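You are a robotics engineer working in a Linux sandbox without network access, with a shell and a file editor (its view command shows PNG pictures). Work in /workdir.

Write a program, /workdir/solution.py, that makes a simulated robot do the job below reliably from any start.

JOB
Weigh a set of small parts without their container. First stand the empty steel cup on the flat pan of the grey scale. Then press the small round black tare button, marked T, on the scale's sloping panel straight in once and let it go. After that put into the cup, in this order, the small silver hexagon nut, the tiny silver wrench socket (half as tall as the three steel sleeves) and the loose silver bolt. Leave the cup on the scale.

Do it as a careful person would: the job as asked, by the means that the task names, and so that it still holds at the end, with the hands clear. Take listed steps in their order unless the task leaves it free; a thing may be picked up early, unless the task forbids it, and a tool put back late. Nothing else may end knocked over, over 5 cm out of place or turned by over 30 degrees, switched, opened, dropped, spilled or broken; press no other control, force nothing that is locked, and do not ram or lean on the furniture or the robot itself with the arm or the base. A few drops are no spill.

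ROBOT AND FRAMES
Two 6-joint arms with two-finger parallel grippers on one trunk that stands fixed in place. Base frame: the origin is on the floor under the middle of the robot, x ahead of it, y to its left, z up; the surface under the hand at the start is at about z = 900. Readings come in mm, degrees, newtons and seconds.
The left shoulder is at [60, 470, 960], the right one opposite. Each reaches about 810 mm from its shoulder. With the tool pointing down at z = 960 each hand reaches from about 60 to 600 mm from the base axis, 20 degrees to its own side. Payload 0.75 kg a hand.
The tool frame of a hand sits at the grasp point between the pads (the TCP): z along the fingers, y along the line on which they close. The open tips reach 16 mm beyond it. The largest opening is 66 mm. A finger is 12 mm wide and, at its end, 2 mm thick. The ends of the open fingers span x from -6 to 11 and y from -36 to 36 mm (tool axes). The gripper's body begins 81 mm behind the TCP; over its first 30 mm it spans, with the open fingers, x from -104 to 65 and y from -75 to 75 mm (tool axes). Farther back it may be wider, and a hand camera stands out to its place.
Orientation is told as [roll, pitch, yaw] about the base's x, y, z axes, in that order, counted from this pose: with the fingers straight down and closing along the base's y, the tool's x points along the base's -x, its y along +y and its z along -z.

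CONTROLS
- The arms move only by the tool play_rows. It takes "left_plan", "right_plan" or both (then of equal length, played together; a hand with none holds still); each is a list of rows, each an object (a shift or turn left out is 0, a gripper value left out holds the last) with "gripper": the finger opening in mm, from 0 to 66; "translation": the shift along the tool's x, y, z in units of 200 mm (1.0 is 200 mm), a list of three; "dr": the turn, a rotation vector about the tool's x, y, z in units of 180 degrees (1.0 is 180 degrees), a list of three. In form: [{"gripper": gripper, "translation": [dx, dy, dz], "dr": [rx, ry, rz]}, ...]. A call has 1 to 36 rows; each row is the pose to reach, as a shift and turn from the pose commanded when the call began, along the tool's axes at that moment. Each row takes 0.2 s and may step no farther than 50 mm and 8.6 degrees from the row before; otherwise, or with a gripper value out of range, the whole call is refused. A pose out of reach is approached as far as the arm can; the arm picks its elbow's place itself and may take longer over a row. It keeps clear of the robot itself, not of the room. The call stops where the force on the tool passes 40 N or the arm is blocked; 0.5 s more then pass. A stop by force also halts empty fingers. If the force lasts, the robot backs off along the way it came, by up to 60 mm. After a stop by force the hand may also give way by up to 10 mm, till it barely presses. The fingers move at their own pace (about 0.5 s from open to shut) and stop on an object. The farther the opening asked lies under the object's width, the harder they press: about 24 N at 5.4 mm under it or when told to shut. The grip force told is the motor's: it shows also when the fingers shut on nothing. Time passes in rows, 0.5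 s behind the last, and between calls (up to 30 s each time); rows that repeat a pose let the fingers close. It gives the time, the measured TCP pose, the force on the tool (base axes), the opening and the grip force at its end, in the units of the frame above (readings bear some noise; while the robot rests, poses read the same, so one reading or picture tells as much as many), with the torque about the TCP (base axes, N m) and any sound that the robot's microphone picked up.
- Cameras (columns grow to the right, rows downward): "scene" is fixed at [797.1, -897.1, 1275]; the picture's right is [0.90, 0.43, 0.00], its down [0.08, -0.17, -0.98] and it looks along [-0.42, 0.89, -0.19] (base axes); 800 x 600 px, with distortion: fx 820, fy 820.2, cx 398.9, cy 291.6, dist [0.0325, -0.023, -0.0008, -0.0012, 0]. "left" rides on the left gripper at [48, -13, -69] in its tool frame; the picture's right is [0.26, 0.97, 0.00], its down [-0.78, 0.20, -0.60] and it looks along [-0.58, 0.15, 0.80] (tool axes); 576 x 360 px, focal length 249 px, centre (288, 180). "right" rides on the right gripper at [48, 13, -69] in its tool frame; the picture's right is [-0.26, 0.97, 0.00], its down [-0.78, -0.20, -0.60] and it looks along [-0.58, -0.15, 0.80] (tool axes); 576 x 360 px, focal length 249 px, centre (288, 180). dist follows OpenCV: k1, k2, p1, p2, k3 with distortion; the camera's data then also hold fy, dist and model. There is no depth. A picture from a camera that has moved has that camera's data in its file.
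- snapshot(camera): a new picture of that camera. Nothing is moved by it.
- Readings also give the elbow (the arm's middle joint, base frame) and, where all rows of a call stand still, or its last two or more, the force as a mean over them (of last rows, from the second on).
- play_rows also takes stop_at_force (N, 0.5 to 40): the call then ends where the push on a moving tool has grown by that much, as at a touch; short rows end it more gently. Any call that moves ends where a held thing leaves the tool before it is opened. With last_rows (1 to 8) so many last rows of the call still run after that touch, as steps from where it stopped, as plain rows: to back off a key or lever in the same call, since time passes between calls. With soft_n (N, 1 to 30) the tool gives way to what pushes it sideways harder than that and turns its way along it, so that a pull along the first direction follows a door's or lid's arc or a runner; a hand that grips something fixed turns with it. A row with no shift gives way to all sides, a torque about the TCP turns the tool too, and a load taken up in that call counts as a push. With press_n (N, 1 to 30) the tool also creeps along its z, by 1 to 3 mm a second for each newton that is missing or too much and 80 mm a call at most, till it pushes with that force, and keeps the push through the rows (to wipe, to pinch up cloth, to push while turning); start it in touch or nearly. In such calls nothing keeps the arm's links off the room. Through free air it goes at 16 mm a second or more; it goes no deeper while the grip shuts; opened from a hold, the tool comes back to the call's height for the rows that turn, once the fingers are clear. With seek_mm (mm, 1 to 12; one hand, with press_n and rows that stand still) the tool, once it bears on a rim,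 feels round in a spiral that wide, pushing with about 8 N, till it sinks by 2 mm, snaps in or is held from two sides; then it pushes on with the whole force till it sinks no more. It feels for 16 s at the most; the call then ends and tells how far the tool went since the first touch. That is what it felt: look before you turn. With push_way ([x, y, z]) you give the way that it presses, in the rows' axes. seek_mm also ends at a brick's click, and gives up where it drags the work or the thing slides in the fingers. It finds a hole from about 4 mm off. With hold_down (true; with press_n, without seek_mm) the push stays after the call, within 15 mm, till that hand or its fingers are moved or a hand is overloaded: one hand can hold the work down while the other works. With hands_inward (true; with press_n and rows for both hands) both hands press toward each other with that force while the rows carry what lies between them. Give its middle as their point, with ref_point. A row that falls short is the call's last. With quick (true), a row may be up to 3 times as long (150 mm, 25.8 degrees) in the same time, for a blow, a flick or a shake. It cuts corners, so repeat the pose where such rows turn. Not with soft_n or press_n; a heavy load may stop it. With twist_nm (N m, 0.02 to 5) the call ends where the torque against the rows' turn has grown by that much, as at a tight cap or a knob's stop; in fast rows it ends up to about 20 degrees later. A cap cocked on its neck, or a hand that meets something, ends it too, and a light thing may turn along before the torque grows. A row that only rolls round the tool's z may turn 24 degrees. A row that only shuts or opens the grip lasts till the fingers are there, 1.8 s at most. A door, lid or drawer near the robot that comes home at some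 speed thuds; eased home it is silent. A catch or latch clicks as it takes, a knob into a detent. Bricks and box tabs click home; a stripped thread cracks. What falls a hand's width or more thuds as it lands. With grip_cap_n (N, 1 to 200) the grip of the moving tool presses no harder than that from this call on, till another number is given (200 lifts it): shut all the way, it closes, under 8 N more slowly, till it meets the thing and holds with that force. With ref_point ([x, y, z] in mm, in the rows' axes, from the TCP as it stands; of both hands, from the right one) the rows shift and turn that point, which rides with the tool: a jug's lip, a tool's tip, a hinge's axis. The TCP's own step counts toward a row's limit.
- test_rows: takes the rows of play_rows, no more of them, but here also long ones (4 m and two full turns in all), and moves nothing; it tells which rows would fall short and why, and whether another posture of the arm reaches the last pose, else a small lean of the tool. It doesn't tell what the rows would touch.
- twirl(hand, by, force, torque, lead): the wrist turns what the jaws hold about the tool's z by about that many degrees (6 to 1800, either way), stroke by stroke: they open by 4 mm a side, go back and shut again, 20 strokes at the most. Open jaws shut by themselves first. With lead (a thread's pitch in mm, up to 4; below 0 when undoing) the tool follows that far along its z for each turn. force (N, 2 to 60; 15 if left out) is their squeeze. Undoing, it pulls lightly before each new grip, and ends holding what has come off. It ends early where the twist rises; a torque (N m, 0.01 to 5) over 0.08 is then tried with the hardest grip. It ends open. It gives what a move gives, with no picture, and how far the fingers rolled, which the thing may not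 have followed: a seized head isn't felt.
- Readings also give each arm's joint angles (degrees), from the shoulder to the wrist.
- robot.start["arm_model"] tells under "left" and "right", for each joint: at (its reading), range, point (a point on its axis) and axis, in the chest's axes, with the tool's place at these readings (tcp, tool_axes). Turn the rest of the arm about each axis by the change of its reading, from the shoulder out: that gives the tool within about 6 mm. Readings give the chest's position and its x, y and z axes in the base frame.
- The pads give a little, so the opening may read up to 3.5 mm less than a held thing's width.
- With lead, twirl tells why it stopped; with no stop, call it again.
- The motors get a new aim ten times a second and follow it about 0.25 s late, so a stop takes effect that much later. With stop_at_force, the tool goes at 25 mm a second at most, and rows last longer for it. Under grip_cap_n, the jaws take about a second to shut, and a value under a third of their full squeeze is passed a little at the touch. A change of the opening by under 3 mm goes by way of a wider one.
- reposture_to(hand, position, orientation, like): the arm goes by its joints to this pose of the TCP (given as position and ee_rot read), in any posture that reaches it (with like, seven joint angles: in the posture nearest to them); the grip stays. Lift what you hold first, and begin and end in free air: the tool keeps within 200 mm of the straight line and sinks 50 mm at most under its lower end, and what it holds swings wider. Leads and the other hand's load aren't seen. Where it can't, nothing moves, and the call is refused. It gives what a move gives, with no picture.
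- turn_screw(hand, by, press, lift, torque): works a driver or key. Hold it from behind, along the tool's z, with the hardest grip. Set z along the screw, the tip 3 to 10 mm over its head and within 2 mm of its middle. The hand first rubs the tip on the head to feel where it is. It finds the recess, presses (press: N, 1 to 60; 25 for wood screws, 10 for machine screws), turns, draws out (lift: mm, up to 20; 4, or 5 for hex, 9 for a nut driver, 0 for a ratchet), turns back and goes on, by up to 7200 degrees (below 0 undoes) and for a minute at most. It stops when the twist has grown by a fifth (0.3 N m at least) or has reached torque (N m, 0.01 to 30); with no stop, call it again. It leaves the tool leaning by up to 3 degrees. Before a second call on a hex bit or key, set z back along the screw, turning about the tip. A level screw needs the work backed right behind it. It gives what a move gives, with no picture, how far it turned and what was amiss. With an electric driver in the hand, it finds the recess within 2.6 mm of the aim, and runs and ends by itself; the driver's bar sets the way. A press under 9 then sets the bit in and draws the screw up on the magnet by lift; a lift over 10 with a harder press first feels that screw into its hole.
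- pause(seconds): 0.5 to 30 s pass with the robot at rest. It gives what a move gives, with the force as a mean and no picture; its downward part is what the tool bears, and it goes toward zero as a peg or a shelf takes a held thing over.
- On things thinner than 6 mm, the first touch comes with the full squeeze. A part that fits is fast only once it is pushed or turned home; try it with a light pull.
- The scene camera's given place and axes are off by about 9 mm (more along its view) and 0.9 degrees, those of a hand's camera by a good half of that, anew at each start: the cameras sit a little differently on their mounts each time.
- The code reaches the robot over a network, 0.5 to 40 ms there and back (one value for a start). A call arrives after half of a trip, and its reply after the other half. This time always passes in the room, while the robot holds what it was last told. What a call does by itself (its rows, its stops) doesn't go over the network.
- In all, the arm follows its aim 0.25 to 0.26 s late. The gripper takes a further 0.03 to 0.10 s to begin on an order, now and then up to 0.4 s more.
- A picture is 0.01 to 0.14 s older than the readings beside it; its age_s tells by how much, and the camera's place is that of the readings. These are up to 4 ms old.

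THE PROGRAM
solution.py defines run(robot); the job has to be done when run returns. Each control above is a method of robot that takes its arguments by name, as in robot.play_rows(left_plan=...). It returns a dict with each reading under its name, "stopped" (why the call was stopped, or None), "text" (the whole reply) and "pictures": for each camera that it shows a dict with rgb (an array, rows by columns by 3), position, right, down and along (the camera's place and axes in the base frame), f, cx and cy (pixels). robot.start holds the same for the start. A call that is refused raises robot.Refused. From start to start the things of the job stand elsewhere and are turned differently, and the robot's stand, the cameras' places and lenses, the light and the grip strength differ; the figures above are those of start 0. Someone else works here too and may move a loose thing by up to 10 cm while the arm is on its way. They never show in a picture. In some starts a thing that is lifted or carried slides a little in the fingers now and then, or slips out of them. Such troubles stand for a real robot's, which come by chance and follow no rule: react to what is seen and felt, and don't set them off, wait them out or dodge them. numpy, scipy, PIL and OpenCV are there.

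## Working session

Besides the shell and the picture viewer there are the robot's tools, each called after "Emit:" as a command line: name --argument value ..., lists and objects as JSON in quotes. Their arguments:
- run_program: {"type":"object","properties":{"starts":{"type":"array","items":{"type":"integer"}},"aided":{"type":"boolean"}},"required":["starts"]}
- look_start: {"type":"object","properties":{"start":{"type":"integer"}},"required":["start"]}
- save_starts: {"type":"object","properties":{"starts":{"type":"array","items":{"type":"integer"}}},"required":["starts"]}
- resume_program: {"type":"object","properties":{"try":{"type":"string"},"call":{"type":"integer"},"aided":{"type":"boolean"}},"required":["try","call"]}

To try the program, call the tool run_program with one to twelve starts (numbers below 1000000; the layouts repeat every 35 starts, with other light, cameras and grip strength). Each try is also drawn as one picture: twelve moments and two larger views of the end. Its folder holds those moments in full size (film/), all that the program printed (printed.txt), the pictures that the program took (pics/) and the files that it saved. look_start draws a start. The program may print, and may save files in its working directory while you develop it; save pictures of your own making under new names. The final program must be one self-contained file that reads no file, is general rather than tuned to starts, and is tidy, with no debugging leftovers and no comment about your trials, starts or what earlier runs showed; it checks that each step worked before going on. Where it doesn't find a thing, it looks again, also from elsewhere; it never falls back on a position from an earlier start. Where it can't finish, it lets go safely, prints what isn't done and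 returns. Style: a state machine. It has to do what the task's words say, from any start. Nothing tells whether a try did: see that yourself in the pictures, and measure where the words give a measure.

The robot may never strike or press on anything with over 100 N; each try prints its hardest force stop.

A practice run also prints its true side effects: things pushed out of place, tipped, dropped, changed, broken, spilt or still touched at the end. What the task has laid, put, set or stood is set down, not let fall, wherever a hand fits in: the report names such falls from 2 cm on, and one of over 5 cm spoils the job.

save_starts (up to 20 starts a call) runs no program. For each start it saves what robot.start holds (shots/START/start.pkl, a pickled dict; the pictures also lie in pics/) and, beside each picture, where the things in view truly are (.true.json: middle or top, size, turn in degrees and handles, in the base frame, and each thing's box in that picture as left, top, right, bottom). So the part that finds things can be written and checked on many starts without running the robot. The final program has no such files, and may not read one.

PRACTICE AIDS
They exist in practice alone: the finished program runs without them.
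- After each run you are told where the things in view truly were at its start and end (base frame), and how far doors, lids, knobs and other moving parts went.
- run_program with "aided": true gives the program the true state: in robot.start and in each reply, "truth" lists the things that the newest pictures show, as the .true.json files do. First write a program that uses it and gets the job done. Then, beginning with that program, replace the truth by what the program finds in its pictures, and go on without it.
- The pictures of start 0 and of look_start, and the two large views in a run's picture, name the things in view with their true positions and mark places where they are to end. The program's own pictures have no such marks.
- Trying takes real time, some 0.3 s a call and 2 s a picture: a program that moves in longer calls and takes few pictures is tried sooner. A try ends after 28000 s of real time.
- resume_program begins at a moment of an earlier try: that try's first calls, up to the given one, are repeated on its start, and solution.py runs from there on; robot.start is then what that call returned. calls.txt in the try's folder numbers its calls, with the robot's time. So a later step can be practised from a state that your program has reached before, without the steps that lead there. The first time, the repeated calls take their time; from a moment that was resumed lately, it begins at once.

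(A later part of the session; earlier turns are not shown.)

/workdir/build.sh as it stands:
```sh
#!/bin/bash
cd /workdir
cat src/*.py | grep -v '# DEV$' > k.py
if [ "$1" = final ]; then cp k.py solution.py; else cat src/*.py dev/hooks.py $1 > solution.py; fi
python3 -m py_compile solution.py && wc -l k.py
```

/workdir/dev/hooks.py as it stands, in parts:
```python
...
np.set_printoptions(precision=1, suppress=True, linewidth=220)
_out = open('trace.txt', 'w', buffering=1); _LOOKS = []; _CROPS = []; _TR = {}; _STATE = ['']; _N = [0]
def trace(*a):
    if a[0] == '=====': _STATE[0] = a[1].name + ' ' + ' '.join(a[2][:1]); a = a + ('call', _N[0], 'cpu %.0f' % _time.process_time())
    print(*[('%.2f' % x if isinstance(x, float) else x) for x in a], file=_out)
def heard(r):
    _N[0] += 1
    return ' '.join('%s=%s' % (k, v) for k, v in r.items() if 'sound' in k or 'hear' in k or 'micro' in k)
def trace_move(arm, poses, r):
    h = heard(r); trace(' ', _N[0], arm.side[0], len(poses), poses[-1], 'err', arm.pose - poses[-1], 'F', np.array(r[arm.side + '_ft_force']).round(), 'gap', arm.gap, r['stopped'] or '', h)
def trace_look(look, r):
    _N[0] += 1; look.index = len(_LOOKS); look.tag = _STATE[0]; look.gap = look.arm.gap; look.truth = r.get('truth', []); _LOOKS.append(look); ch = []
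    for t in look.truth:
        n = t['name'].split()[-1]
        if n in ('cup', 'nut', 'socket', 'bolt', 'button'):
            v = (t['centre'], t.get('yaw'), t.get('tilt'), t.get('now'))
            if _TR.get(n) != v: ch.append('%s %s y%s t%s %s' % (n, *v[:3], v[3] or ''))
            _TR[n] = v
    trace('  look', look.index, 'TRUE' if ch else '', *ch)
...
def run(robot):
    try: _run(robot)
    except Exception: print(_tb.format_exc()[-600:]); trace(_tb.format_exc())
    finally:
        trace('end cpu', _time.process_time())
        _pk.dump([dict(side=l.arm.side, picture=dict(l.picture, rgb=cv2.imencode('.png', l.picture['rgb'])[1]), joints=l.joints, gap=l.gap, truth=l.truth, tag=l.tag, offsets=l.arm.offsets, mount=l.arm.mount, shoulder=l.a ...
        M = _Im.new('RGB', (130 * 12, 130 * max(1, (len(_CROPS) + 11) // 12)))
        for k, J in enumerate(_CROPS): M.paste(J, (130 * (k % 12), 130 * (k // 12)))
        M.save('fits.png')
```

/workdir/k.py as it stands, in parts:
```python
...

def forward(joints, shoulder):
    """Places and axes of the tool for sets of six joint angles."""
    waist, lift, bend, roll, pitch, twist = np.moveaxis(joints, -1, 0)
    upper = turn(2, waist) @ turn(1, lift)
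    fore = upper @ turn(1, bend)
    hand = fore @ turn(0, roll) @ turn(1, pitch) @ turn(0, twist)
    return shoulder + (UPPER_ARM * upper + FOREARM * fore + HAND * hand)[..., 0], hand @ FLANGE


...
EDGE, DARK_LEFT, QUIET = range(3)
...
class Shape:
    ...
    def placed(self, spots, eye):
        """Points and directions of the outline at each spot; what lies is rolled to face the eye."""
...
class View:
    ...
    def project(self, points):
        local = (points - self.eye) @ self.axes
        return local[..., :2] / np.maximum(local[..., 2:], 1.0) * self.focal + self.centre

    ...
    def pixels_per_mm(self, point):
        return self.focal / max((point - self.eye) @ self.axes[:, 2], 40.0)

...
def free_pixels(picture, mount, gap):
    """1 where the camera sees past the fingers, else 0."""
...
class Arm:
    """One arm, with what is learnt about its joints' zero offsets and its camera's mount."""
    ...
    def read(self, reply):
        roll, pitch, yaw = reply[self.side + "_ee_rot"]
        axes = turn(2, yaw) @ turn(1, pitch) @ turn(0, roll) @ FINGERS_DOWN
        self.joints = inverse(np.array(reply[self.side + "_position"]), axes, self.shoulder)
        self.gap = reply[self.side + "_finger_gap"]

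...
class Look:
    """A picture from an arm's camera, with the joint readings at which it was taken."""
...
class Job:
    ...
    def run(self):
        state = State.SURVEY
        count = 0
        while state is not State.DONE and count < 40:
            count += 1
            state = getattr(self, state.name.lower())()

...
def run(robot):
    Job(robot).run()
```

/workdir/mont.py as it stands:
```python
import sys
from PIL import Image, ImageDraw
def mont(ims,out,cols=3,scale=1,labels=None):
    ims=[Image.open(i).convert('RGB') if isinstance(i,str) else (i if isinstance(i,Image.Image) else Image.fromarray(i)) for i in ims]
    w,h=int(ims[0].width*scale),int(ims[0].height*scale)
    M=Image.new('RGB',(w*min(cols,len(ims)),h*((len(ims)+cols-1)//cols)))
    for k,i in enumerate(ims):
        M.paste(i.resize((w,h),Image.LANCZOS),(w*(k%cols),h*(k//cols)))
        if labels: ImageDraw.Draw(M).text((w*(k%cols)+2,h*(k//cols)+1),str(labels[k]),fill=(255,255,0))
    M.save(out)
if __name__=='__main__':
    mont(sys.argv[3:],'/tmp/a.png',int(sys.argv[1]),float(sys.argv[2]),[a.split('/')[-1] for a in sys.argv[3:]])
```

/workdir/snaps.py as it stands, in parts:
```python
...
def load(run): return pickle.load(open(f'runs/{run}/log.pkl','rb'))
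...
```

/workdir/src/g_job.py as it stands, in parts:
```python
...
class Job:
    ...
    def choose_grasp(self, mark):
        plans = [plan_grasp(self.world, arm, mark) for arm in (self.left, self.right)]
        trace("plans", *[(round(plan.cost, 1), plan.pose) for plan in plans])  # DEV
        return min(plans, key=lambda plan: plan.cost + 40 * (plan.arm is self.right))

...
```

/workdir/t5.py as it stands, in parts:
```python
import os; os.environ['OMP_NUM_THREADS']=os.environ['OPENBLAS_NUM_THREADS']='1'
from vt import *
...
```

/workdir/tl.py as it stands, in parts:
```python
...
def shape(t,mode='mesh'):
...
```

```bash
cd /workdir && grep -v -E '^  [0-9]+ [lr] ' runs/007_start2/trace.txt | cut -c1-210 | grep -v -E '^  look [0-9]+ $'
```

```text
===== State.SURVEY ['cup', 'nut', 'socket', 'bolt'] call 0 cpu 1
grip 66.00 -> 66.00 0.10 err [-2.7 -0.7 -0.1  0.5 -0.7 -0. ] 
  look 0 TRUE cup [597.0, 164.0, 925.0] y111.0 t0  button [346.0, 340.0, 964.0] yNone tNone  nut [287.0, 172.0, 904.0] y-6.0 t0  socket [268.0, -11.0, 914.0] y-4.0 t0  bolt [362.0, 17.0, 909.0] y2.0 t0 
grip 66.00 -> 66.00 0.00 err [ 0.   1.1 -3.9 -0.6  0.2 -0.4] 
groups cup 0.66 [590.8 164.  950.    0. ] 8:0.92,10:0.80 | 0.02 [531.6 196.  950.    0. ] 12:0.42 | true [597.0, 164.0, 925.0]
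groups nut 1.33 [284.6 170.1 908.   -2. ] 12:0.94,4:0.91,7:0.90,2:0.90,1:0.90,6:0.89,5:0.88 | 0.00 [346.5 370.7 908.   -4.4] 5:0.40 | true [287.0, 172.0, 904.0]
groups socket 0.54 [265.5 -11.1 928.   -5. ] 11:0.78,2:0.64,6:0.61,3:0.61,12:0.41 | 0.13 [644.  159.  928.   43.3] 10:0.53 | true [268.0, -11.0, 914.0]
groups button 0.75 [342.5 337.4 966.    1.1] 4:0.86,5:0.83,12:0.81 | true [346.0, 340.0, 964.0]
adjust [-0.2  0.4  0.1  0.8 -0.5  1.1] [ 0.   0.2 -0.   0.8 -1.1  1.9] n 16 miss [0.5 1.2 2. ] [0.2]
groups button 0.76 [345.1 341.3 966.   -1.7] 4:0.86,5:0.83,12:0.83 | true [346.0, 340.0, 964.0]
scale [345.1 341.3 966.   -3.2] [345.1 341.3 966.   -1.7]
groups cup 0.64 [594.8 164.3 950.    0. ] 8:0.91,10:0.79 | 0.00 [583.2 -48.9 950.    0. ] 10:0.40 | true [597.0, 164.0, 925.0]
groups nut 1.33 [286.9 173.2 908.   -3.4] 12:0.94,4:0.91,1:0.90,7:0.90,6:0.89,2:0.88,5:0.88 | true [287.0, 172.0, 904.0]
groups socket 0.51 [268.1  -9.3 928.   -6.8] 11:0.79,2:0.65,3:0.59,6:0.53 | 0.16 [268.8   6.3 928.   -3.1] 11:0.56 | true [268.0, -11.0, 914.0]
groups bolt 0.65 [362.3  20.1 908.5 183.1] 2:0.75,11:0.75,6:0.75,9:0.62 | 0.48 [368.5  20.4 908.5   3.9] 2:0.65,6:0.63,0:0.62,9:0.61,11:0.57,7:0.42 | true [362.0, 17.0, 909.0]
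groups sleeve 0.53 [ 551.1 -176.3  955.     0. ] 0:0.90,3:0.55 | 0.49 [ 555.9 -116.8  955.     0. ] 0:0.89 | 0.25 [548.4 -57.6 955.    0. ] 0:0.64,7:0.46 | 0.03 [583.  151.4 955.    0. ] 8:0.43 | true 
adjust [-0.2  0.2  0.3  0.8 -0.6  1. ] [ 0.1  0.1  0.   0.7 -1.1  1.9] n 19 miss [0.2 0.6 1. ] [0.1]
===== State.APPROACH ['cup', 'nut', 'socket', 'bolt'] call 31 cpu 75
plans (np.float64(15.9), array([ 579.8,  134.6,  941.1,   18.2,   13. , -165.7])) (inf, None)
grip 66.00 -> 66.00 0.10 err [ 1.5 -1.5  0.5 -1.   0.3 -0.1] 
fit cup was [594.9 164.9 950.    0. ] [ 1.  -0.3  0.   0. ] 0.98 [-0.7  0.5  0.   0. ] 0.77 true [597.0, 164.0, 925.0]
adjust [-0.2  0.3  0.2  0.8 -0.7  1. ] [ 0.   0.1  0.   0.6 -0.9  1.9] n 20 miss [0.2 0.7 0.8] [0.4]
grip 28.00 -> 27.90 0.00 err [ 3.2 -2.5  0.7 -0.5  0.3 -0. ] 
fit cup was [596.3 164.3 950.    0. ] [0.1 0.1 0.  0. ] 0.82 [0.1 0.1 0.  0. ] 0.82 true [597.0, 164.0, 925.0]
adjust [-0.2  0.3  0.2  0.8 -0.7  1. ] [ 0.   0.1  0.   0.6 -0.9  1.9] n 21 miss [0.2 0.7 0.8] [0.1]
===== State.GRASP ['cup', 'nut', 'socket', 'bolt'] call 40 cpu 75
grip 0 -> 2.60 32.80 err [ 1.  -0.6  9.9  0.7  0.2 -0.1] 
middle [ -6.8 -29.8  29.6]
  look 15 TRUE cup [577.0, 166.0, 952.0] y114.0 t2 
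===== State.STAND_CUP ['cup', 'nut', 'socket', 'bolt'] call 50 cpu 75
setting 16.83 [ 448.   370.3 1055.6   25.7   -2.   158.3]
  look 16 TRUE cup [461.0, 397.0, 1061.0] y94.0 t1 
  look 17 TRUE cup [473.0, 392.0, 1031.0] y94.0 t2 
grip 28.00 -> 27.70 0.10 err [ 1.8 -1.2  3.6  1.1 -0.1  0.1] 
grip 66.00 -> 65.80 0.10 err [-0.2 -0.8  2.3  1.  -0.2  0. ] 
  look 18 TRUE cup [474.0, 392.0, 1030.0] y94.0 t0 
fit cup was [ 472.3  394.2 1055.   -20. ] [ 1.4 -0.9  0.  20. ] 0.90 [ 2.9 -1.3  0.  20. ] 0.85 true [474.0, 392.0, 1030.0]
adjust [-0.2  0.3  0.2  0.8 -0.7  1. ] [ 0.   0.1  0.   0.6 -0.9  1.9] n 22 miss [0.2 0.7 0.8] [0.]
===== State.TARE ['nut', 'socket', 'bolt'] call 62 cpu 76
grip 66.00 -> 65.80 0.00 err [-1.5  0.9  3.1  1.3 -0.3  0. ] 
fit button was [345.9 340.8 966.   -1.7] [-1.1  0.6  0.   0.3] 0.65 true [346.0, 340.0, 964.0]
adjust [-0.3  0.4 -0.   0.9 -0.6  1. ] [ 0.   0.1 -0.   0.5 -0.9  1.9] n 23 miss [0.3 0.7 1.1] [0.4]
fit button was [346.6 340.8 966.   -1.4] [-0.1  0.   0.   1.2] 0.70 true [346.0, 340.0, 964.0]
adjust [-0.3  0.4 -0.   0.9 -0.6  1. ] [ 0.   0.1 -0.   0.5 -0.9  1.9] n 24 miss [0.3 0.7 1.1] [0.1]
grip 0 -> 0.00 26.00 err [ 0.4  0.2 -2.5  0.5  0.1 -0.3] 
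  look 22 TRUE button [347.0, 340.0, 963.0] yNone tNone 2.0
grip 66.00 -> 66.00 0.10 err [-2.   1.4  6.   1.1 -0.1  0. ] 
  look 23 TRUE button [346.0, 340.0, 964.0] yNone tNone 
===== State.APPROACH ['nut', 'socket', 'bolt'] call 80 cpu 76
plans (np.float64(0.0), array([290.6, 172.1, 915. ,  -0. ,   0. ,  48.9])) (np.float64(21.9), array([283. , 165.1, 913.5,  32.2,  -7.6, 168.2]))
grip 66.00 -> 66.00 0.20 err [-0.6 -0.9  2.3  0.2  0.   0.1] 
fit nut was [287.6 172.2 908.   -3.4] [0.6 0.1 0.  0.9] 0.89 true [287.0, 172.0, 904.0]
adjust [-0.2  0.4 -0.   0.9 -0.7  1. ] [-0.   0.1  0.   0.5 -0.9  2. ] n 25 miss [0.2 0.8 1. ] [0.5]
grip 36.00 -> 36.10 0.00 err [-0.8 -1.   1.5  0.1  0.   0.1] 
fit nut was [288.2 172.3 908.   -2.4] [ 0.4 -0.2  0.  -3.2] 0.87 true [287.0, 172.0, 904.0]
adjust [-0.2  0.4 -0.   0.9 -0.7  1. ] [-0.1  0.  -0.   0.5 -0.9  2. ] n 26 miss [0.3 0.8 1. ] [0.4]
===== State.GRASP ['nut', 'socket', 'bolt'] call 87 cpu 76
grip 0 -> 15.20 33.30 err [-0.9 -0.1 -0.4  0.2  0.   0.3] 
middle [ 2.2  0.2 10.6]
  look 26 TRUE nut [287.0, 172.0, 947.0] y-6.0 t0 
===== State.FILL ['nut', 'socket', 'bolt'] call 92 cpu 76
  look 27 TRUE nut [442.0, 399.0, 1138.0] y-10.0 t20 
fit cup was [ 475.1  393.5 1055.     0. ] [1.7 0.2 0.  0. ] 0.77 [0.1 0.6 0.  0. ] 0.72 true [474.0, 392.0, 1030.0]
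adjust [-0.2  0.4 -0.1  0.9 -0.7  1. ] [-0.1  0.1 -0.   0.5 -0.9  2. ] n 27 miss [0.3 0.8 1.5] [1.5]
release [ 475.6  393.2 1036.6    0.     0.     0. ] room 2.41 part [ -1.   -0.2 -29. ] [-0.  0.  1.]
  look 28 TRUE nut [471.0, 392.0, 1026.0] y-10.0 t0  button [814.0, 580.0, 930.0] yNone tNone 
grip 22.00 -> 22.00 0.00 err [-0.5  0.1 -1.1 -0.1  0.   0. ] 
  look 29 TRUE cup [472.0, 392.0, 1030.0] y96.0 t0  button [346.0, 340.0, 964.0] yNone tNone  nut [470.0, 392.0, 1013.0] y-10.0 t0 
fit cup was [ 475.5  393.6 1055.     0. ] [-0.3 -0.6  0.   0. ] 0.81 [-1.8 -0.2  0.   0. ] 0.79 true [472.0, 392.0, 1030.0]
adjust [-0.2  0.4 -0.1  0.9 -0.7  1. ] [-0.1  0.1 -0.   0.5 -0.9  2. ] n 28 miss [0.3 0.8 1.5] [0.]
grip 66.00 -> 66.00 0.10 err [-3.6 -0.1  3.3  1.2 -0.4  0.3] 
===== State.APPROACH ['socket', 'bolt'] call 108 cpu 78
plans (np.float64(0.0), array([272.7, -11.2, 927. ,  -0. ,   0. ,  59.3])) (np.float64(0.0), array([272.7, -11.2, 927. ,  -0. ,   0. , -71.9]))
grip 66.00 -> 66.00 0.00 err [-1.6 -3.4  1.7 -0.3  0.3 -0.1] 
fit socket was [269.7 -10.8 928.   -6.8] [-0.   0.2  0.   1.9] 0.89 [-6.4 -0.6  0.  17.2] 0.29 true [268.0, -11.0, 914.0]
adjust [-0.2  0.4 -0.1  0.9 -0.7  1. ] [-0.1  0.1 -0.   0.5 -1.   1.9] n 29 miss [0.3 0.8 1.5] [0.1]
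grip 38.00 -> 38.10 0.00 err [-0.7 -5.1  1.2  0.3  0.3 -0.1] 
fit socket was [269.7 -10.6 928.   -4.9] [0.1 0.1 0.  0.2] 0.76 [-8.5  0.9  0.  51.8] 0.30 true [268.0, -11.0, 914.0]
adjust [-0.2  0.4 -0.1  0.9 -0.7  1. ] [-0.1  0.1 -0.   0.6 -0.9  1.9] n 30 miss [0.3 0.8 1.5] [0.2]
===== State.GRASP ['socket', 'bolt'] call 117 cpu 79
grip 0 -> 16.10 32.70 err [-0.3  0.7  1.1 -0.1 -0.1  0.2] 
middle [ 2.6 -0.7 14.1]
  look 33 TRUE socket [269.0, -10.0, 954.0] y-5.0 t0 
===== State.FILL ['socket', 'bolt'] call 126 cpu 79
  look 34 TRUE socket [442.0, 397.0, 1134.0] y-10.0 t20 
fit cup was [ 475.1  393.  1055.     0. ] [0.2 0.  0.  0. ] 0.69 [-1.4  0.5  0.   0. ] 0.67 true [472.0, 392.0, 1030.0]
adjust [-0.2  0.4 -0.1  0.9 -0.7  1. ] [-0.1  0.1 -0.   0.6 -0.9  1.9] n 31 miss [0.2 0.8 1.5] [0.2]
release [ 484.8  391.5 1046.1   20.     0.     0. ] room 3.77 part [ 12.9  -2.2 -22.7] [0.3 0.  0.9]
  look 35 TRUE socket [485.0, 388.0, 1032.0] y-11.0 t20 
grip 23.00 -> 23.10 0.00 err [-0.6 -1.5 -0.6  0.1 -0.   0. ] 
  look 36 TRUE nut [470.0, 393.0, 1013.0] y-9.0 t0  socket [489.0, 387.0, 1023.0] y-9.0 t0 
fit cup was [ 475.2  393.  1055.     0. ] [-0.2 -0.2  0.   0. ] 0.77 [-1.6  0.6  0.   0. ] 0.76 true [472.0, 392.0, 1030.0]
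adjust [-0.2  0.4 -0.1  0.9 -0.7  1. ] [-0.1  0.1 -0.   0.6 -0.9  1.9] n 32 miss [0.2 0.8 1.5] [0.]
grip 66.00 -> 66.00 0.00 err [-2.5  1.3  3.6  0.9 -0.3  0.3] 
===== State.APPROACH ['bolt'] call 142 cpu 80
plans (np.float64(0.0), array([ 360.9,   18.2,  916.5,   -0. ,    0. , -120.6])) (np.float64(1.6), array([359.2,  18.1, 915.9,   5.1,  -7.4, 124.9]))
grip 66.00 -> 66.00 0.10 err [-1.  -3.6  2.1  0.3  0.3 -0.1] 
fit bolt was [363.9  18.3 908.5 183.1] [-0.2 -0.5  0.   0.5] 0.79 [ 6.7 -0.   0.  -0.6] 0.57 true [362.0, 17.0, 909.0]
adjust [-0.2  0.5 -0.1  0.9 -0.7  1. ] [-0.1  0.1 -0.   0.6 -0.9  1.9] n 33 miss [0.2 0.8 1.5] [0.2]
grip 28.00 -> 27.90 0.10 err [-0.9 -3.7  2.   0.4  0.3 -0.1] 
fit bolt was [363.9  18.1 908.5 183.6] [ 0.2 -0.2  0.   0.3] 0.79 [   6.8    0.1    0.  -180.2] 0.56 true [362.0, 17.0, 909.0]
adjust [-0.2  0.5 -0.1  0.9 -0.7  1. ] [-0.1  0.1 -0.   0.6 -0.9  1.9] n 34 miss [0.2 0.8 1.5] [0.1]
===== State.GRASP ['bolt'] call 152 cpu 81
grip 0 -> 8.40 33.20 err [ 0.1  0.6 -2.2 -0.1  0.   0.1] 
middle [2.9 0.6 5.8]
  look 40 TRUE bolt [363.0, 18.0, 951.0] y3.0 t2 
===== State.FILL ['bolt'] call 159 cpu 81
  look 41 TRUE bolt [438.0, 401.0, 1141.0] y169.0 t21 
fit cup was [ 475.   392.9 1055.     0. ] [0.5 0.2 0.  0. ] 0.75 [-1.2  0.8  0.   0. ] 0.65 true [472.0, 392.0, 1030.0]
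adjust [-0.2  0.5 -0.1  0.9 -0.7  1. ] [-0.1  0.1 -0.   0.6 -0.9  1.9] n 35 miss [0.2 0.8 1.5] [0.4]
release [ 475.9  394.9 1040.5   20.     0.     0. ] room 0.42 part [  6.9   1.7 -18.5] [0.3 0.  0.9]
  look 42 TRUE cup [474.0, 391.0, 1030.0] y96.0 t0  nut [471.0, 392.0, 1013.0] y-9.0 t0  socket [491.0, 387.0, 1023.0] y-9.0 t0  bolt [474.0, 394.0, 1039.0] y168.0 t26 
grip 15.00 -> 15.40 0.00 err [ 1.1 -0.3  3.9  0.4 -0.1  0. ] 
  look 43 TRUE cup [473.0, 393.0, 1030.0] y94.0 t0  nut [471.0, 394.0, 1013.0] y-10.0 t0  socket [490.0, 386.0, 1024.0] y-8.0 t5  bolt [470.0, 396.0, 1032.0] y172.0 t36 
fit cup was [ 475.3  393.  1055.     0. ] [-0.6  1.5  0.   0. ] 0.75 [-11.3   6.3   0.    0. ] 0.41 true [473.0, 393.0, 1030.0]
adjust [-0.2  0.5 -0.1  0.9 -0.7  1. ] [-0.1  0.1 -0.   0.6 -0.9  1.9] n 36 miss [0.2 0.8 1.5] [0.]
grip 66.00 -> 66.00 0.10 err [-3.7  0.1  2.2  1.3 -0.4  0.3] 
===== State.WITHDRAW [] call 177 cpu 82
grip 66.00 -> 66.00 0.10 err [-0.2 -0.2 -2.8  0.5 -0.6  0. ] 
end cpu 82.38
```

View /workdir/runs/007_start2/film.png

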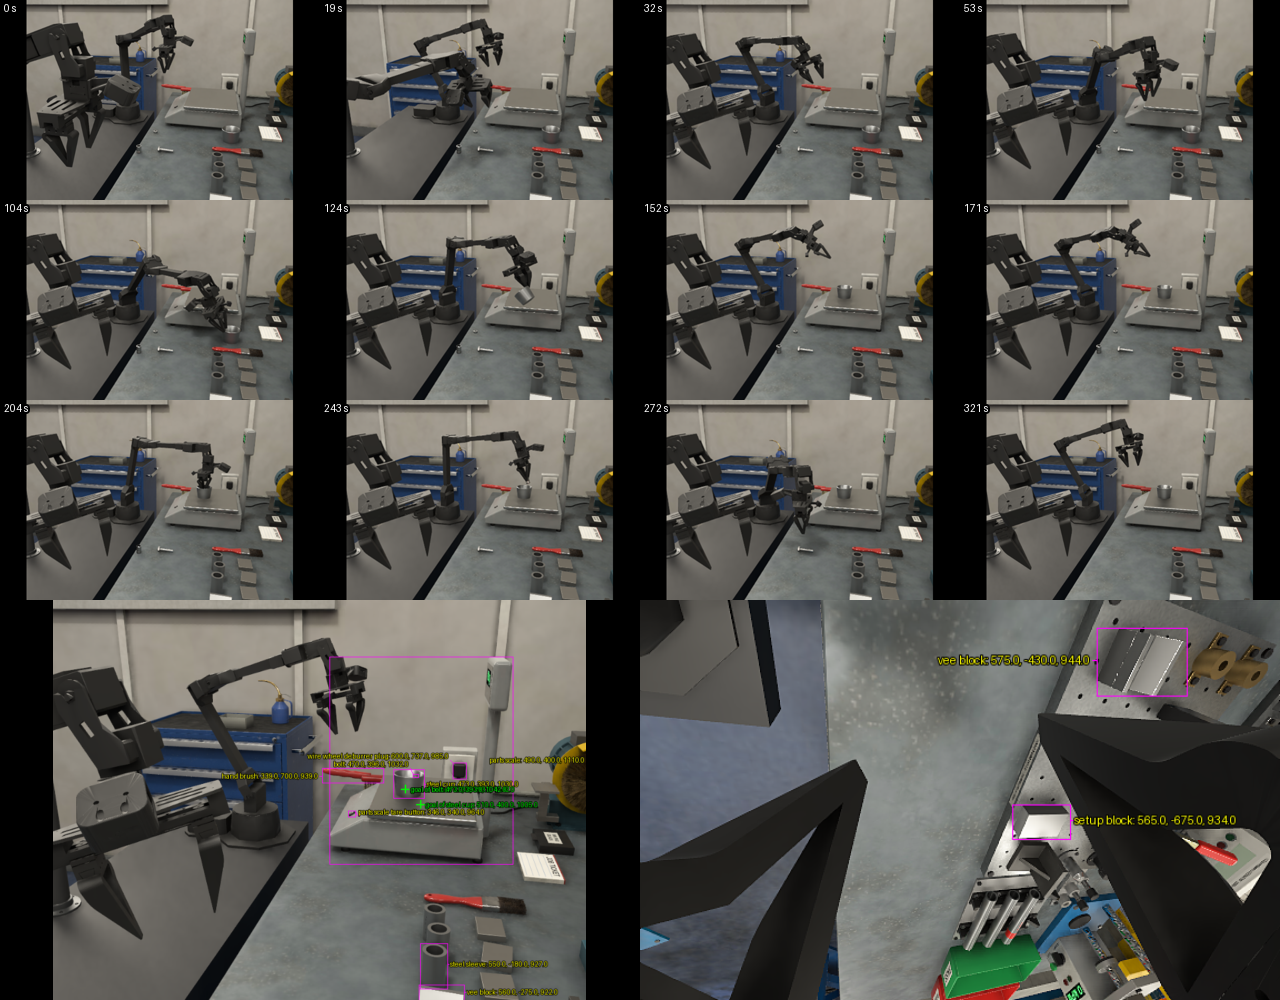

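```bash
cd /workdir && cat > lk.py <<'E'
import os; os.environ['OMP_NUM_THREADS']=os.environ['OPENBLAS_NUM_THREADS']='1'
import sys,pickle,glob,types,functools
from k import *
from mont import mont
np.set_printoptions(precision=1,suppress=True,linewidth=200)
def rdir(run): return glob.glob(f'runs/*{run.replace(":","_start")}')[0]
@functools.lru_cache(2)
def looks(run):
    o=[]; A={}
    for i,d in enumerate(pickle.load(open(rdir(run)+'/looks.pkl','rb'))):
        l=Look.__new__(Look); l.arm=A.setdefault(d['side'],Arm.__new__(Arm)); l.arm.__dict__.update(side=d['side'],offsets=d['offsets'],mount=d['mount'],shoulder=d['shoulder'])
        l.picture=dict(d['picture'],rgb=cv2.imdecode(d['picture']['rgb'],1)); l.joints=d['joints']; l.free=free_pixels(l.picture,d['mount'],d['gap']); l.gap=d['gap']; l.tag=d['tag']; l.index=i
        l.truth={t['name']:t for t in d['truth']}; o.append(l)
    return o
def crop(v,shape,spot,n=150,dots=True):
    u=v.project(spot[:3]); s=n/2/(shape.radius*1.5*v.pixels_per_mm(spot[:3])); A=np.array([[s,0,n/2-s*u[0]],[0,s,n/2-s*u[1]]])
    J=cv2.warpAffine(v.rgb,A,(n,n),flags=cv2.INTER_CUBIC)
    if dots:
        for u in v.project(shape.placed(spot[None],v.eye)[0][0])[shape.kinds!=QUIET]: cv2.circle(J,tuple(int(x) for x in np.clip((A@np.r_[u,1])*16,-1e5,1e5)),12,(255,0,0),-1,cv2.LINE_AA,4)
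    return J
if __name__=='__main__':
    L=looks(sys.argv[1])
    if len(sys.argv)>4: L=[L[i] for i in eval(sys.argv[4]) if i<len(L)]
    mont([l.picture['rgb'] for l in L],'/tmp/a.png',int(sys.argv[2]),float(sys.argv[3]),[f'{l.index} {l.arm.side} {l.tag}' for l in L])
E
python3 lk.py 7:2 4 .7 "[13,14,15,18,19,21,22,23,26,27,29,30,33,36,37,40,41,42,43,44]"; grep -E '^  (4[0-9]|5[0-9]|7[0-9]|9[4-9]|10[0-3]) l' runs/007_start2/trace.txt; sed -n 72,76p runs/007_start2/calls.txt
```

```text
  41 l 5 [ 577.4  134.   948.    21.1   13.8 -166.2] err [ 0.7 -1.3  5.9 -0.3  0.2  0.2] F [-23.  17.  -4.] gap 27.90  
  42 l 1 [ 577.4  134.   948.    21.1   13.8 -166.2] err [-0.3  0.2 -3.1 -0.7  0.2 -0. ] F [ 29. -22.   3.] gap 27.90  
  43 l 1 [ 577.4  134.   948.    21.1   13.8 -166.2] err [-0.8 -0.4 -1.7 -0.4 -0.2  0.2] F [ 20. -16.  -0.] gap 27.90  
  44 l 1 [ 577.4  134.   948.    21.1   13.8 -166.2] err [-0.2  0.6 -1.6 -0.5 -0.3  0.1] F [10. -9. -4.] gap 27.90  
  45 l 1 [ 577.4  134.   948.    21.1   13.8 -166.2] err [-0.   0.8 -1.1 -0.4 -0.2 -0. ] F [ 9. -6. -5.] gap 27.90  
  46 l 1 [ 577.4  134.   948.    21.1   13.8 -166.2] err [-0.1  1.1 -0.8 -0.5 -0.1 -0. ] F [-1.  2. -8.] gap 27.90  
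  47 l 4 [ 580.8  134.1  940.8   21.2   13.8 -166.4] err [ 0.6 -0.8  9.8  0.6  0.2 -0.1] F [-26.  18.  -6.] gap 27.90  
  49 l 7 [ 565.6  133.7  979.4   21.    14.1 -165.6] err [-0.6  1.4 -2.2 -1.1 -0.1  0.2] F [ -3.   2. -10.] gap 2.60  
  51 l 36 [ 492.1  250.1 1090.    22.9    7.3  -30.7] err [ 2.2 -2.1  5.9  0.2 -0.1 -0. ] F [ 19. -12.   8.] gap 2.60  
  52 l 36 [ 445.5  356.2 1090.    25.3   -0.7  131.2] err [ 1.8 -1.8  7.7  1.2 -0.4 -0.1] F [16. -6.  6.] gap 2.60  
  53 l 8 [ 437.8  373.9 1086.2   25.7   -2.1  158.2] err [ 1.2 -0.2  7.6  0.9 -0.5  0.1] F [15. -5.  7.] gap 2.60  
  54 l 1 [ 437.8  373.9 1086.2   25.7   -2.1  158.2] err [ 0.1  1.2  1.9  0.5 -0.2 -0.1] F [1. 0. 7.] gap 2.60  
  55 l 1 [ 437.8  373.9 1086.2   25.7   -2.1  158.2] err [ 0.2  0.2  0.3  0.2 -0.1 -0. ] F [-5.  2. -1.] gap 2.60  
  57 l 11 [ 448.   370.3 1052.6   25.7   -2.   158.3] err [ 1.8 -1.2  3.5  1.  -0.   0.1] F [ 5. -1. 15.] gap 2.60  
  72 l 5 [336.9 341.4 988.2  28.9  10.9  18.9] err [-0.9 -1.3 -1.3  0.7  0.4 -0.1] F [-2. -1.  6.] gap 0.00  
  73 l 1 [336.9 341.4 988.2  28.9  10.9  18.9] err [-0.3  0.5 -1.2  0.1  0.1  0.2] F [-10.   5.  -7.] gap 0.00  
  74 l 1 [336.9 341.4 988.2  28.9  10.9  18.9] err [ 0.   0.3 -0.2  0.1  0.1  0.2] F [-9.  5. -4.] gap 0.00  
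  75 l 7 [344.6 341.  975.3  29.   10.6  18.4] err [-0.7  0.   2.9  0.5  0.1 -0.1] F [-7.  0. 16.] gap 0.00  heard=click
  77 l 5 [ 320.6  342.3 1015.7   28.7   11.4   19.9] err [-0.6 -0.2  3.7  1.   0.1  0.2] F [  3.   0. -10.] gap 0.00  
  78 l 14 [ 392.4  398.7 1200.    59.7    7.7    4.5] err [-2.2  1.6  5.7  1.  -0.1  0. ] F [ 7. -5.  9.] gap 0.00  
  95 l 5 [ 475.6  393.2 1091.6   -0.     0.     0. ] err [ 1.4  1.4 -0.9  0.  -0.1 -0.1] F [-21.   5. -13.] gap 15.20  
  96 l 4 [ 475.6  393.2 1078.6   -0.     0.     0. ] err [ 0.9  1.1 -0.   0.1 -0.2 -0.1] F [22. -4. 10.] gap 15.20  
  97 l 1 [ 475.6  393.2 1078.6    0.     0.     0. ] err [ 0.2  0.1 -0.3  0.1  0.   0. ] F [13. -2.  2.] gap 15.20  
  98 l 5 [ 475.6  393.2 1054.6   -0.     0.     0. ] err [ 0.8 -0.2  0.5  0.   0.  -0. ] F [22. -5.  8.] gap 15.20  
  99 l 1 [ 475.6  393.2 1054.6    0.     0.     0. ] err [ 0.1  0.2  0.5 -0.1  0.  -0.1] F [21. -4.  8.] gap 15.20  
  100 l 6 [ 475.6  393.2 1036.6    0.     0.     0. ] err [-0.5 -0.  -1.1 -0.1  0.   0. ] F [22. -4.  6.] gap 15.20  
  103 l 10 [ 475.6  393.2 1101.6   -0.     0.     0. ] err [ 0.  -0.7 -0.2 -0.2 -0.2  0.1] F [-20.   3. -14.] gap 22.00  
72 162.2 s play_rows
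73 162.9 s play_rows
74 163.6 s play_rows
75 165.6 s play_rows
76 165.6 s snapshot
```

View /tmp/a.png

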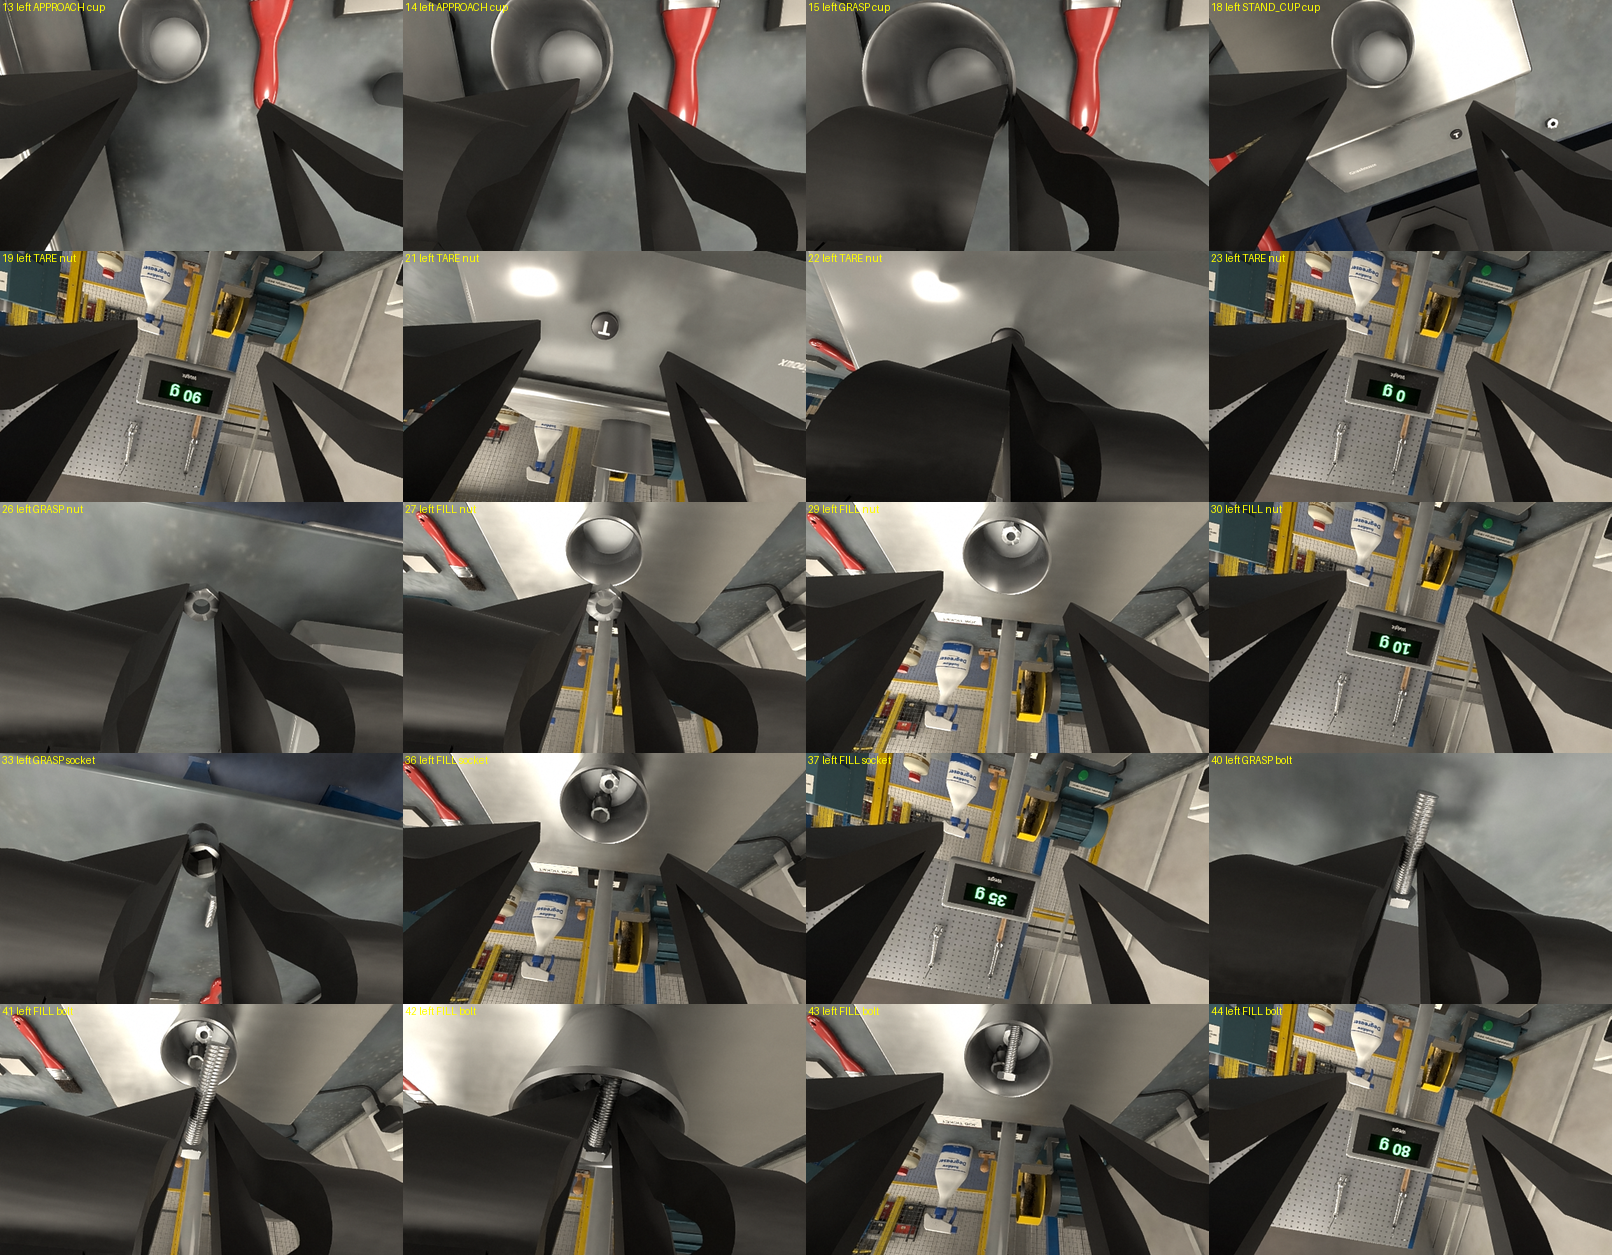

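```bash
cd /workdir && python3 - <<'E'
s=open('dev/hooks.py').read()
s=s.replace("    h = heard(r); trace(","    _MOVES.append(dict(n=_N[0] + 1, side=arm.side, aim=arm.aim, wanted=arm.wanted, slack=arm.slack, joints=arm.joints, trim=arm.trim, reply={k: v for k, v in r.items() if k != 'truth'}, rows=len(poses), err=arm.pose - poses[-1], goal=poses[-1]))\n    h = heard(r); trace(")
s=s.replace("_LOOKS = [];","_LOOKS = []; _MOVES = [];").replace("        M = _Im.new","        _pk.dump(_MOVES, open('moves.pkl', 'wb'))\n        M = _Im.new")
s=s.replace("n = t['name'].split()[-1]","n = {'steel cup': 'cup', 'parts scale tare button': 'button'}.get(t['name'], t['name'])")
open('dev/hooks.py','w').write(s)
s=open('src/g_job.py').read()
s=s.replace('*[(round(plan.cost, 1), plan.pose) for plan in plans]','*[x for plan in plans for x in (plan.cost, plan.pose)]')
open('src/g_job.py','w').write(s)
E
./build.sh
```

```text
975 k.py
```

Emit:
run_program --starts '[0,4,8,22]' --aided true

```text
start 0: the program ran to its end; ended at 379 s after 227 calls; force stops 0; side effects: none; picture: runs/008_start0/film.png
truly, at the start (base frame, mm): steel cup middle [349.0, 34.0, 925.0], turned 154.0 degrees; parts scale pan top [510.0, 300.0, 1005.0], turned -90.0 degrees; parts scale tare button middle [346.0, 240.0, 964.0], slid to -0.0 (shut 0.0, open 2.0); nut middle [329.0, -40.0, 904.0], turned -167.0 degrees; socket middle [317.0, -93.0, 914.0], turned 18.0 degrees; bolt middle [475.0, -104.0, 909.0], turned -164.0 degrees; parts scale middle [490.0, 300.0, 1110.0], turned -90.0 degrees; cracked sleeve middle [548.0, -160.0, 927.0], turned -50.0 degrees; steel sleeve middle [555.0, -220.0, 927.0], turned -70.0 degrees; steel sleeve middle [550.0, -280.0,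 927.0], turned -90.0 degrees; oil brush middle [620.0, -30.0, 907.0], turned 0.0 degrees
truly, at the end (base frame, mm): steel cup middle [474.0, 293.0, 1030.0], turned -177.0 degrees; parts scale pan top [510.0, 300.0, 1005.0], turned -90.0 degrees; parts scale tare button middle [346.0, 240.0, 964.0], slid to -0.0 (shut 0.0, open 2.0); bolt middle [470.0, 296.0, 1033.0], turned 160.0 degrees; hand brush middle [339.0, 600.0, 939.0], turned 0.0 degrees; parts scale middle [490.0, 300.0, 1110.0], turned -90.0 degrees; vee block middle [575.0, -530.0, 944.0], turned -86.0 degrees; vee block middle [560.0, -375.0, 922.0], turned -2.0 degrees; wire wheel deburrer plug middle [600.0, 637.0, 985.0], turned 0.0 degrees; steel sleeve middle [550.0, -280.0, 927.0], turned -90.0 degrees; steel sleeve middle [555.0, -220.0, 927.0], turned -70.0 degrees; setup block middle [565.0, -775.0, 934.0], turned 2.0 degrees; cracked sleeve middle [548.0, -160.0, 927.0], turned -50.0 degrees
truly, parts that move: parts scale tare button slides from 0 (shut) to 2 (open) mm: -0 at the start, -0 to 2 on the way, -0 at the end; left bench drawer slides from 0 (shut) to 360 (open) mm: 0 at the start, 0 to 0 on the way, 0 at the end; ink pad lid turns from 0 (shut) to 175 (open) degrees: -0 at the start, -0 to -0 on the way, -0 at the end

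start 4: the program ran to its end; ended at 366 s after 222 calls; force stops 0; side effects: none; picture: runs/008_start4/film.png
truly, at the start (base frame, mm): steel cup middle [518.0, -28.0, 925.0], turned 6.0 degrees; parts scale pan top [560.0, 350.0, 1005.0], turned -90.0 degrees; parts scale tare button middle [397.0, 290.0, 964.0], slid to -0.0 (shut 0.0, open 2.0); nut middle [417.0, -4.0, 904.0], turned 94.0 degrees; socket middle [319.0, -65.0, 914.0], turned 166.0 degrees; bolt middle [437.0, -89.0, 909.0], turned -116.0 degrees; cracked sleeve middle [598.0, -110.0, 927.0], turned -50.0 degrees; parts scale middle [540.0, 350.0, 1110.0], turned -90.0 degrees; steel sleeve middle [605.0, -170.0, 927.0], turned -70.0 degrees; steel sleeve middle [600.0, -230.0, 927.0], turned -90.0 degrees
truly, at the end (base frame, mm): steel cup middle [521.0, 346.0, 1030.0], turned 39.0 degrees; parts scale pan top [560.0, 350.0, 1005.0], turned -90.0 degrees; parts scale tare button middle [397.0, 290.0, 964.0], slid to -0.0 (shut 0.0, open 2.0); hand brush middle [389.0, 650.0, 939.0], turned 0.0 degrees; parts scale middle [540.0, 350.0, 1110.0], turned -90.0 degrees; vee block middle [625.0, -480.0, 944.0], turned -86.0 degrees; wire wheel deburrer plug middle [650.0, 687.0, 985.0], turned 0.0 degrees; right bench drawer middle [494.0, -469.0, 754.0], slid to 0.0 (shut 0.0, open 360.0); setup block middle [615.0, -725.0, 934.0], turned 2.0 degrees
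truly, parts that move: parts scale tare button slides from 0 (shut) to 2 (open) mm: -0 at the start, -0 to 2 on the way, -0 at the end; right bench drawer slides from 0 (shut) to 360 (open) mm: 0 at the start, 0 to 0 on the way, 0 at the end; left bench drawer slides from 0 (shut) to 360 (open) mm: 0 at the start, 0 to 0 on the way, 0 at the end; ink pad lid turns from 0 (shut) to 175 (open) degrees: -0 at the start, -0 to -0 on the way, -0 at the end; deburrer power button slides from 0 (shut) to 4 (open) mm: -0 at the start, -0 to -0 on the way, -0 at the end

start 8: the program ran to its end; ended at 372 s after 206 calls; force stops 0; side effects: none; picture: runs/008_start8/film.png
truly, at the start (base frame, mm): steel cup middle [465.0, -55.0, 925.0], turned 0.0 degrees; parts scale pan top [510.0, 300.0, 1005.0], turned -90.0 degrees; parts scale tare button middle [346.0, 240.0, 964.0], slid to -0.0 (shut 0.0, open 2.0); nut middle [321.0, -5.0, 904.0], turned 171.0 degrees; socket middle [391.0, -5.0, 914.0], turned -110.0 degrees; bolt middle [431.0, -181.0, 909.0], turned 167.0 degrees; parts scale middle [490.0, 300.0, 1110.0], turned -90.0 degrees; cracked sleeve middle [548.0, -160.0, 927.0], turned -50.0 degrees; steel sleeve middle [555.0, -220.0, 927.0], turned -70.0 degrees; steel sleeve middle [550.0, -280.0, 927.0], turned -90.0 degrees
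truly, at the end (base frame, mm): steel cup middle [479.0, 295.0, 1030.0], turned 21.0 degrees; parts scale pan top [510.0, 300.0, 1005.0], turned -90.0 degrees; parts scale tare button middle [346.0, 240.0, 964.0], slid to -0.0 (shut 0.0, open 2.0); bolt middle [339.0, -7.0, 909.0], turned -61.0 degrees; hand brush middle [339.0, 600.0, 939.0], turned 0.0 degrees; parts scale middle [490.0, 300.0, 1110.0], turned -90.0 degrees; vee block middle [560.0, -375.0, 922.0], turned -2.0 degrees; wire wheel deburrer plug middle [600.0, 637.0, 985.0], turned 0.0 degrees; steel sleeve middle [550.0, -280.0, 927.0], turned -90.0 degrees; steel sleeve middle [555.0, -220.0, 927.0], turned -70.0 degrees; wire wheel deburrer cord middle [682.0, 555.0, 908.0]
truly, parts that move: parts scale tare button slides from 0 (shut) to 2 (open) mm: -0 at the start, -0 to 2 on the way, -0 at the end; left bench drawer slides from 0 (shut) to 360 (open) mm: 0 at the start, 0 to 0 on the way, 0 at the end; ink pad lid turns from 0 (shut) to 175 (open) degrees: -0 at the start, -0 to -0 on the way, -0 at the end; deburrer power button slides from 0 (shut) to 4 (open) mm: -0 at the start, -0 to -0 on the way, -0 at the end

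start 22: the program ran to its end; ended at 167 s after 91 calls; force stops 0; side effects: none; picture: runs/008_start22/film.png
truly, at the start (base frame, mm): steel cup middle [516.0, 190.0, 925.0], turned -8.0 degrees; parts scale pan top [560.0, 450.0, 1005.0], turned -90.0 degrees; parts scale tare button middle [396.0, 390.0, 964.0], slid to -0.0 (shut 0.0, open 2.0); nut middle [505.0, 260.0, 904.0], turned 3.0 degrees; socket middle [402.0, 85.0, 914.0], turned 12.0 degrees; bolt middle [503.0, 23.0, 909.0], turned -159.0 degrees; parts scale middle [540.0, 450.0, 1110.0], turned -90.0 degrees; vee block middle [625.0, -380.0, 944.0], turned -86.0 degrees; setup block middle [615.0, -625.0, 934.0], turned 2.0 degrees
truly, at the end (base frame, mm): steel cup middle [521.0, 440.0, 1030.0], turned -71.0 degrees; parts scale pan top [560.0, 450.0, 1005.0], turned -90.0 degrees; nut middle [460.0, 195.0, 908.0], turned -159.0 degrees; socket middle [402.0, 85.0, 914.0], turned 12.0 degrees; bolt middle [503.0, 23.0, 909.0], turned -159.0 degrees; parts scale middle [540.0, 450.0, 1110.0], turned -90.0 degrees; oil brush middle [670.0, 120.0, 907.0], turned 0.0 degrees; cracked sleeve middle [598.0, -10.0, 927.0], turned -50.0 degrees; steel blank middle [690.0, 30.0, 906.0], turned -88.0 degrees; job ticket pad middle [810.0, 310.0, 904.0], turned -90.0 degrees; steel sleeve middle [605.0, -70.0, 927.0], turned -70.0 degrees; vee block middle [625.0, -380.0, 944.0], turned -86.0 degrees; setup block middle [615.0, -625.0, 934.0], turned 2.0 degrees; steel blank middle [695.0, -50.0, 906.0], turned -97.0 degrees; steel sleeve middle [600.0, -130.0, 927.0], turned -90.0 degrees; vee block middle [610.0, -225.0, 922.0], turned -2.0 degrees
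truly, parts that move: parts scale tare button slides from 0 (shut) to 2 (open) mm: -0 at the start, -0 to 2 on the way, -0 at the end; left bench drawer slides from 0 (shut) to 360 (open) mm: 0 at the start, 0 to 0 on the way, 0 at the end; press ram slides from 0 (shut) to 40 (open) mm: 0 at the start, 0 to 0 on the way, 0 at the end; ink pad lid turns from 0 (shut) to 175 (open) degrees: -0 at the start, -0 to -0 on the way, -0 at the end; wire wheel turns from 0 (shut) to 360 (open) degrees: 0 at the start, 0 to 0 on the way, 0 at the end; deburrer power button slides from 0 (shut) to 4 (open) mm: -0 at the start, -0 to -0 on the way, -0 at the end
~~~^^^^^^^^^^^^^^^^^^^
  File "solution.py", line 455, in travel
    self.move(self.drawn_in(here), self.drawn_in(there), pose, gap=gap)
    ~~~~~~~~~^^^^^^^^^^^^^^^^^^^^^^^^^^^^^^^^^^^^^^^^^^^^^^^^^^^^^^^^^^
  File "solution.py", line 449, in move
    self.play(poses[first:first + 36], gap)
    ~~~~~~~~~^^^^^^^^^^^^^^^^^^^^^^^^^^^^^^
  File "solution.py", line 433, in play
    raise Setback(f"the {self.side} arm was stopped: {reply['stopped']}")
<run_path>.Setback: the left arm was stopped: stopped in row 8 (left hand): the held thing left the tool; the commanded pose is now the measured one
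```

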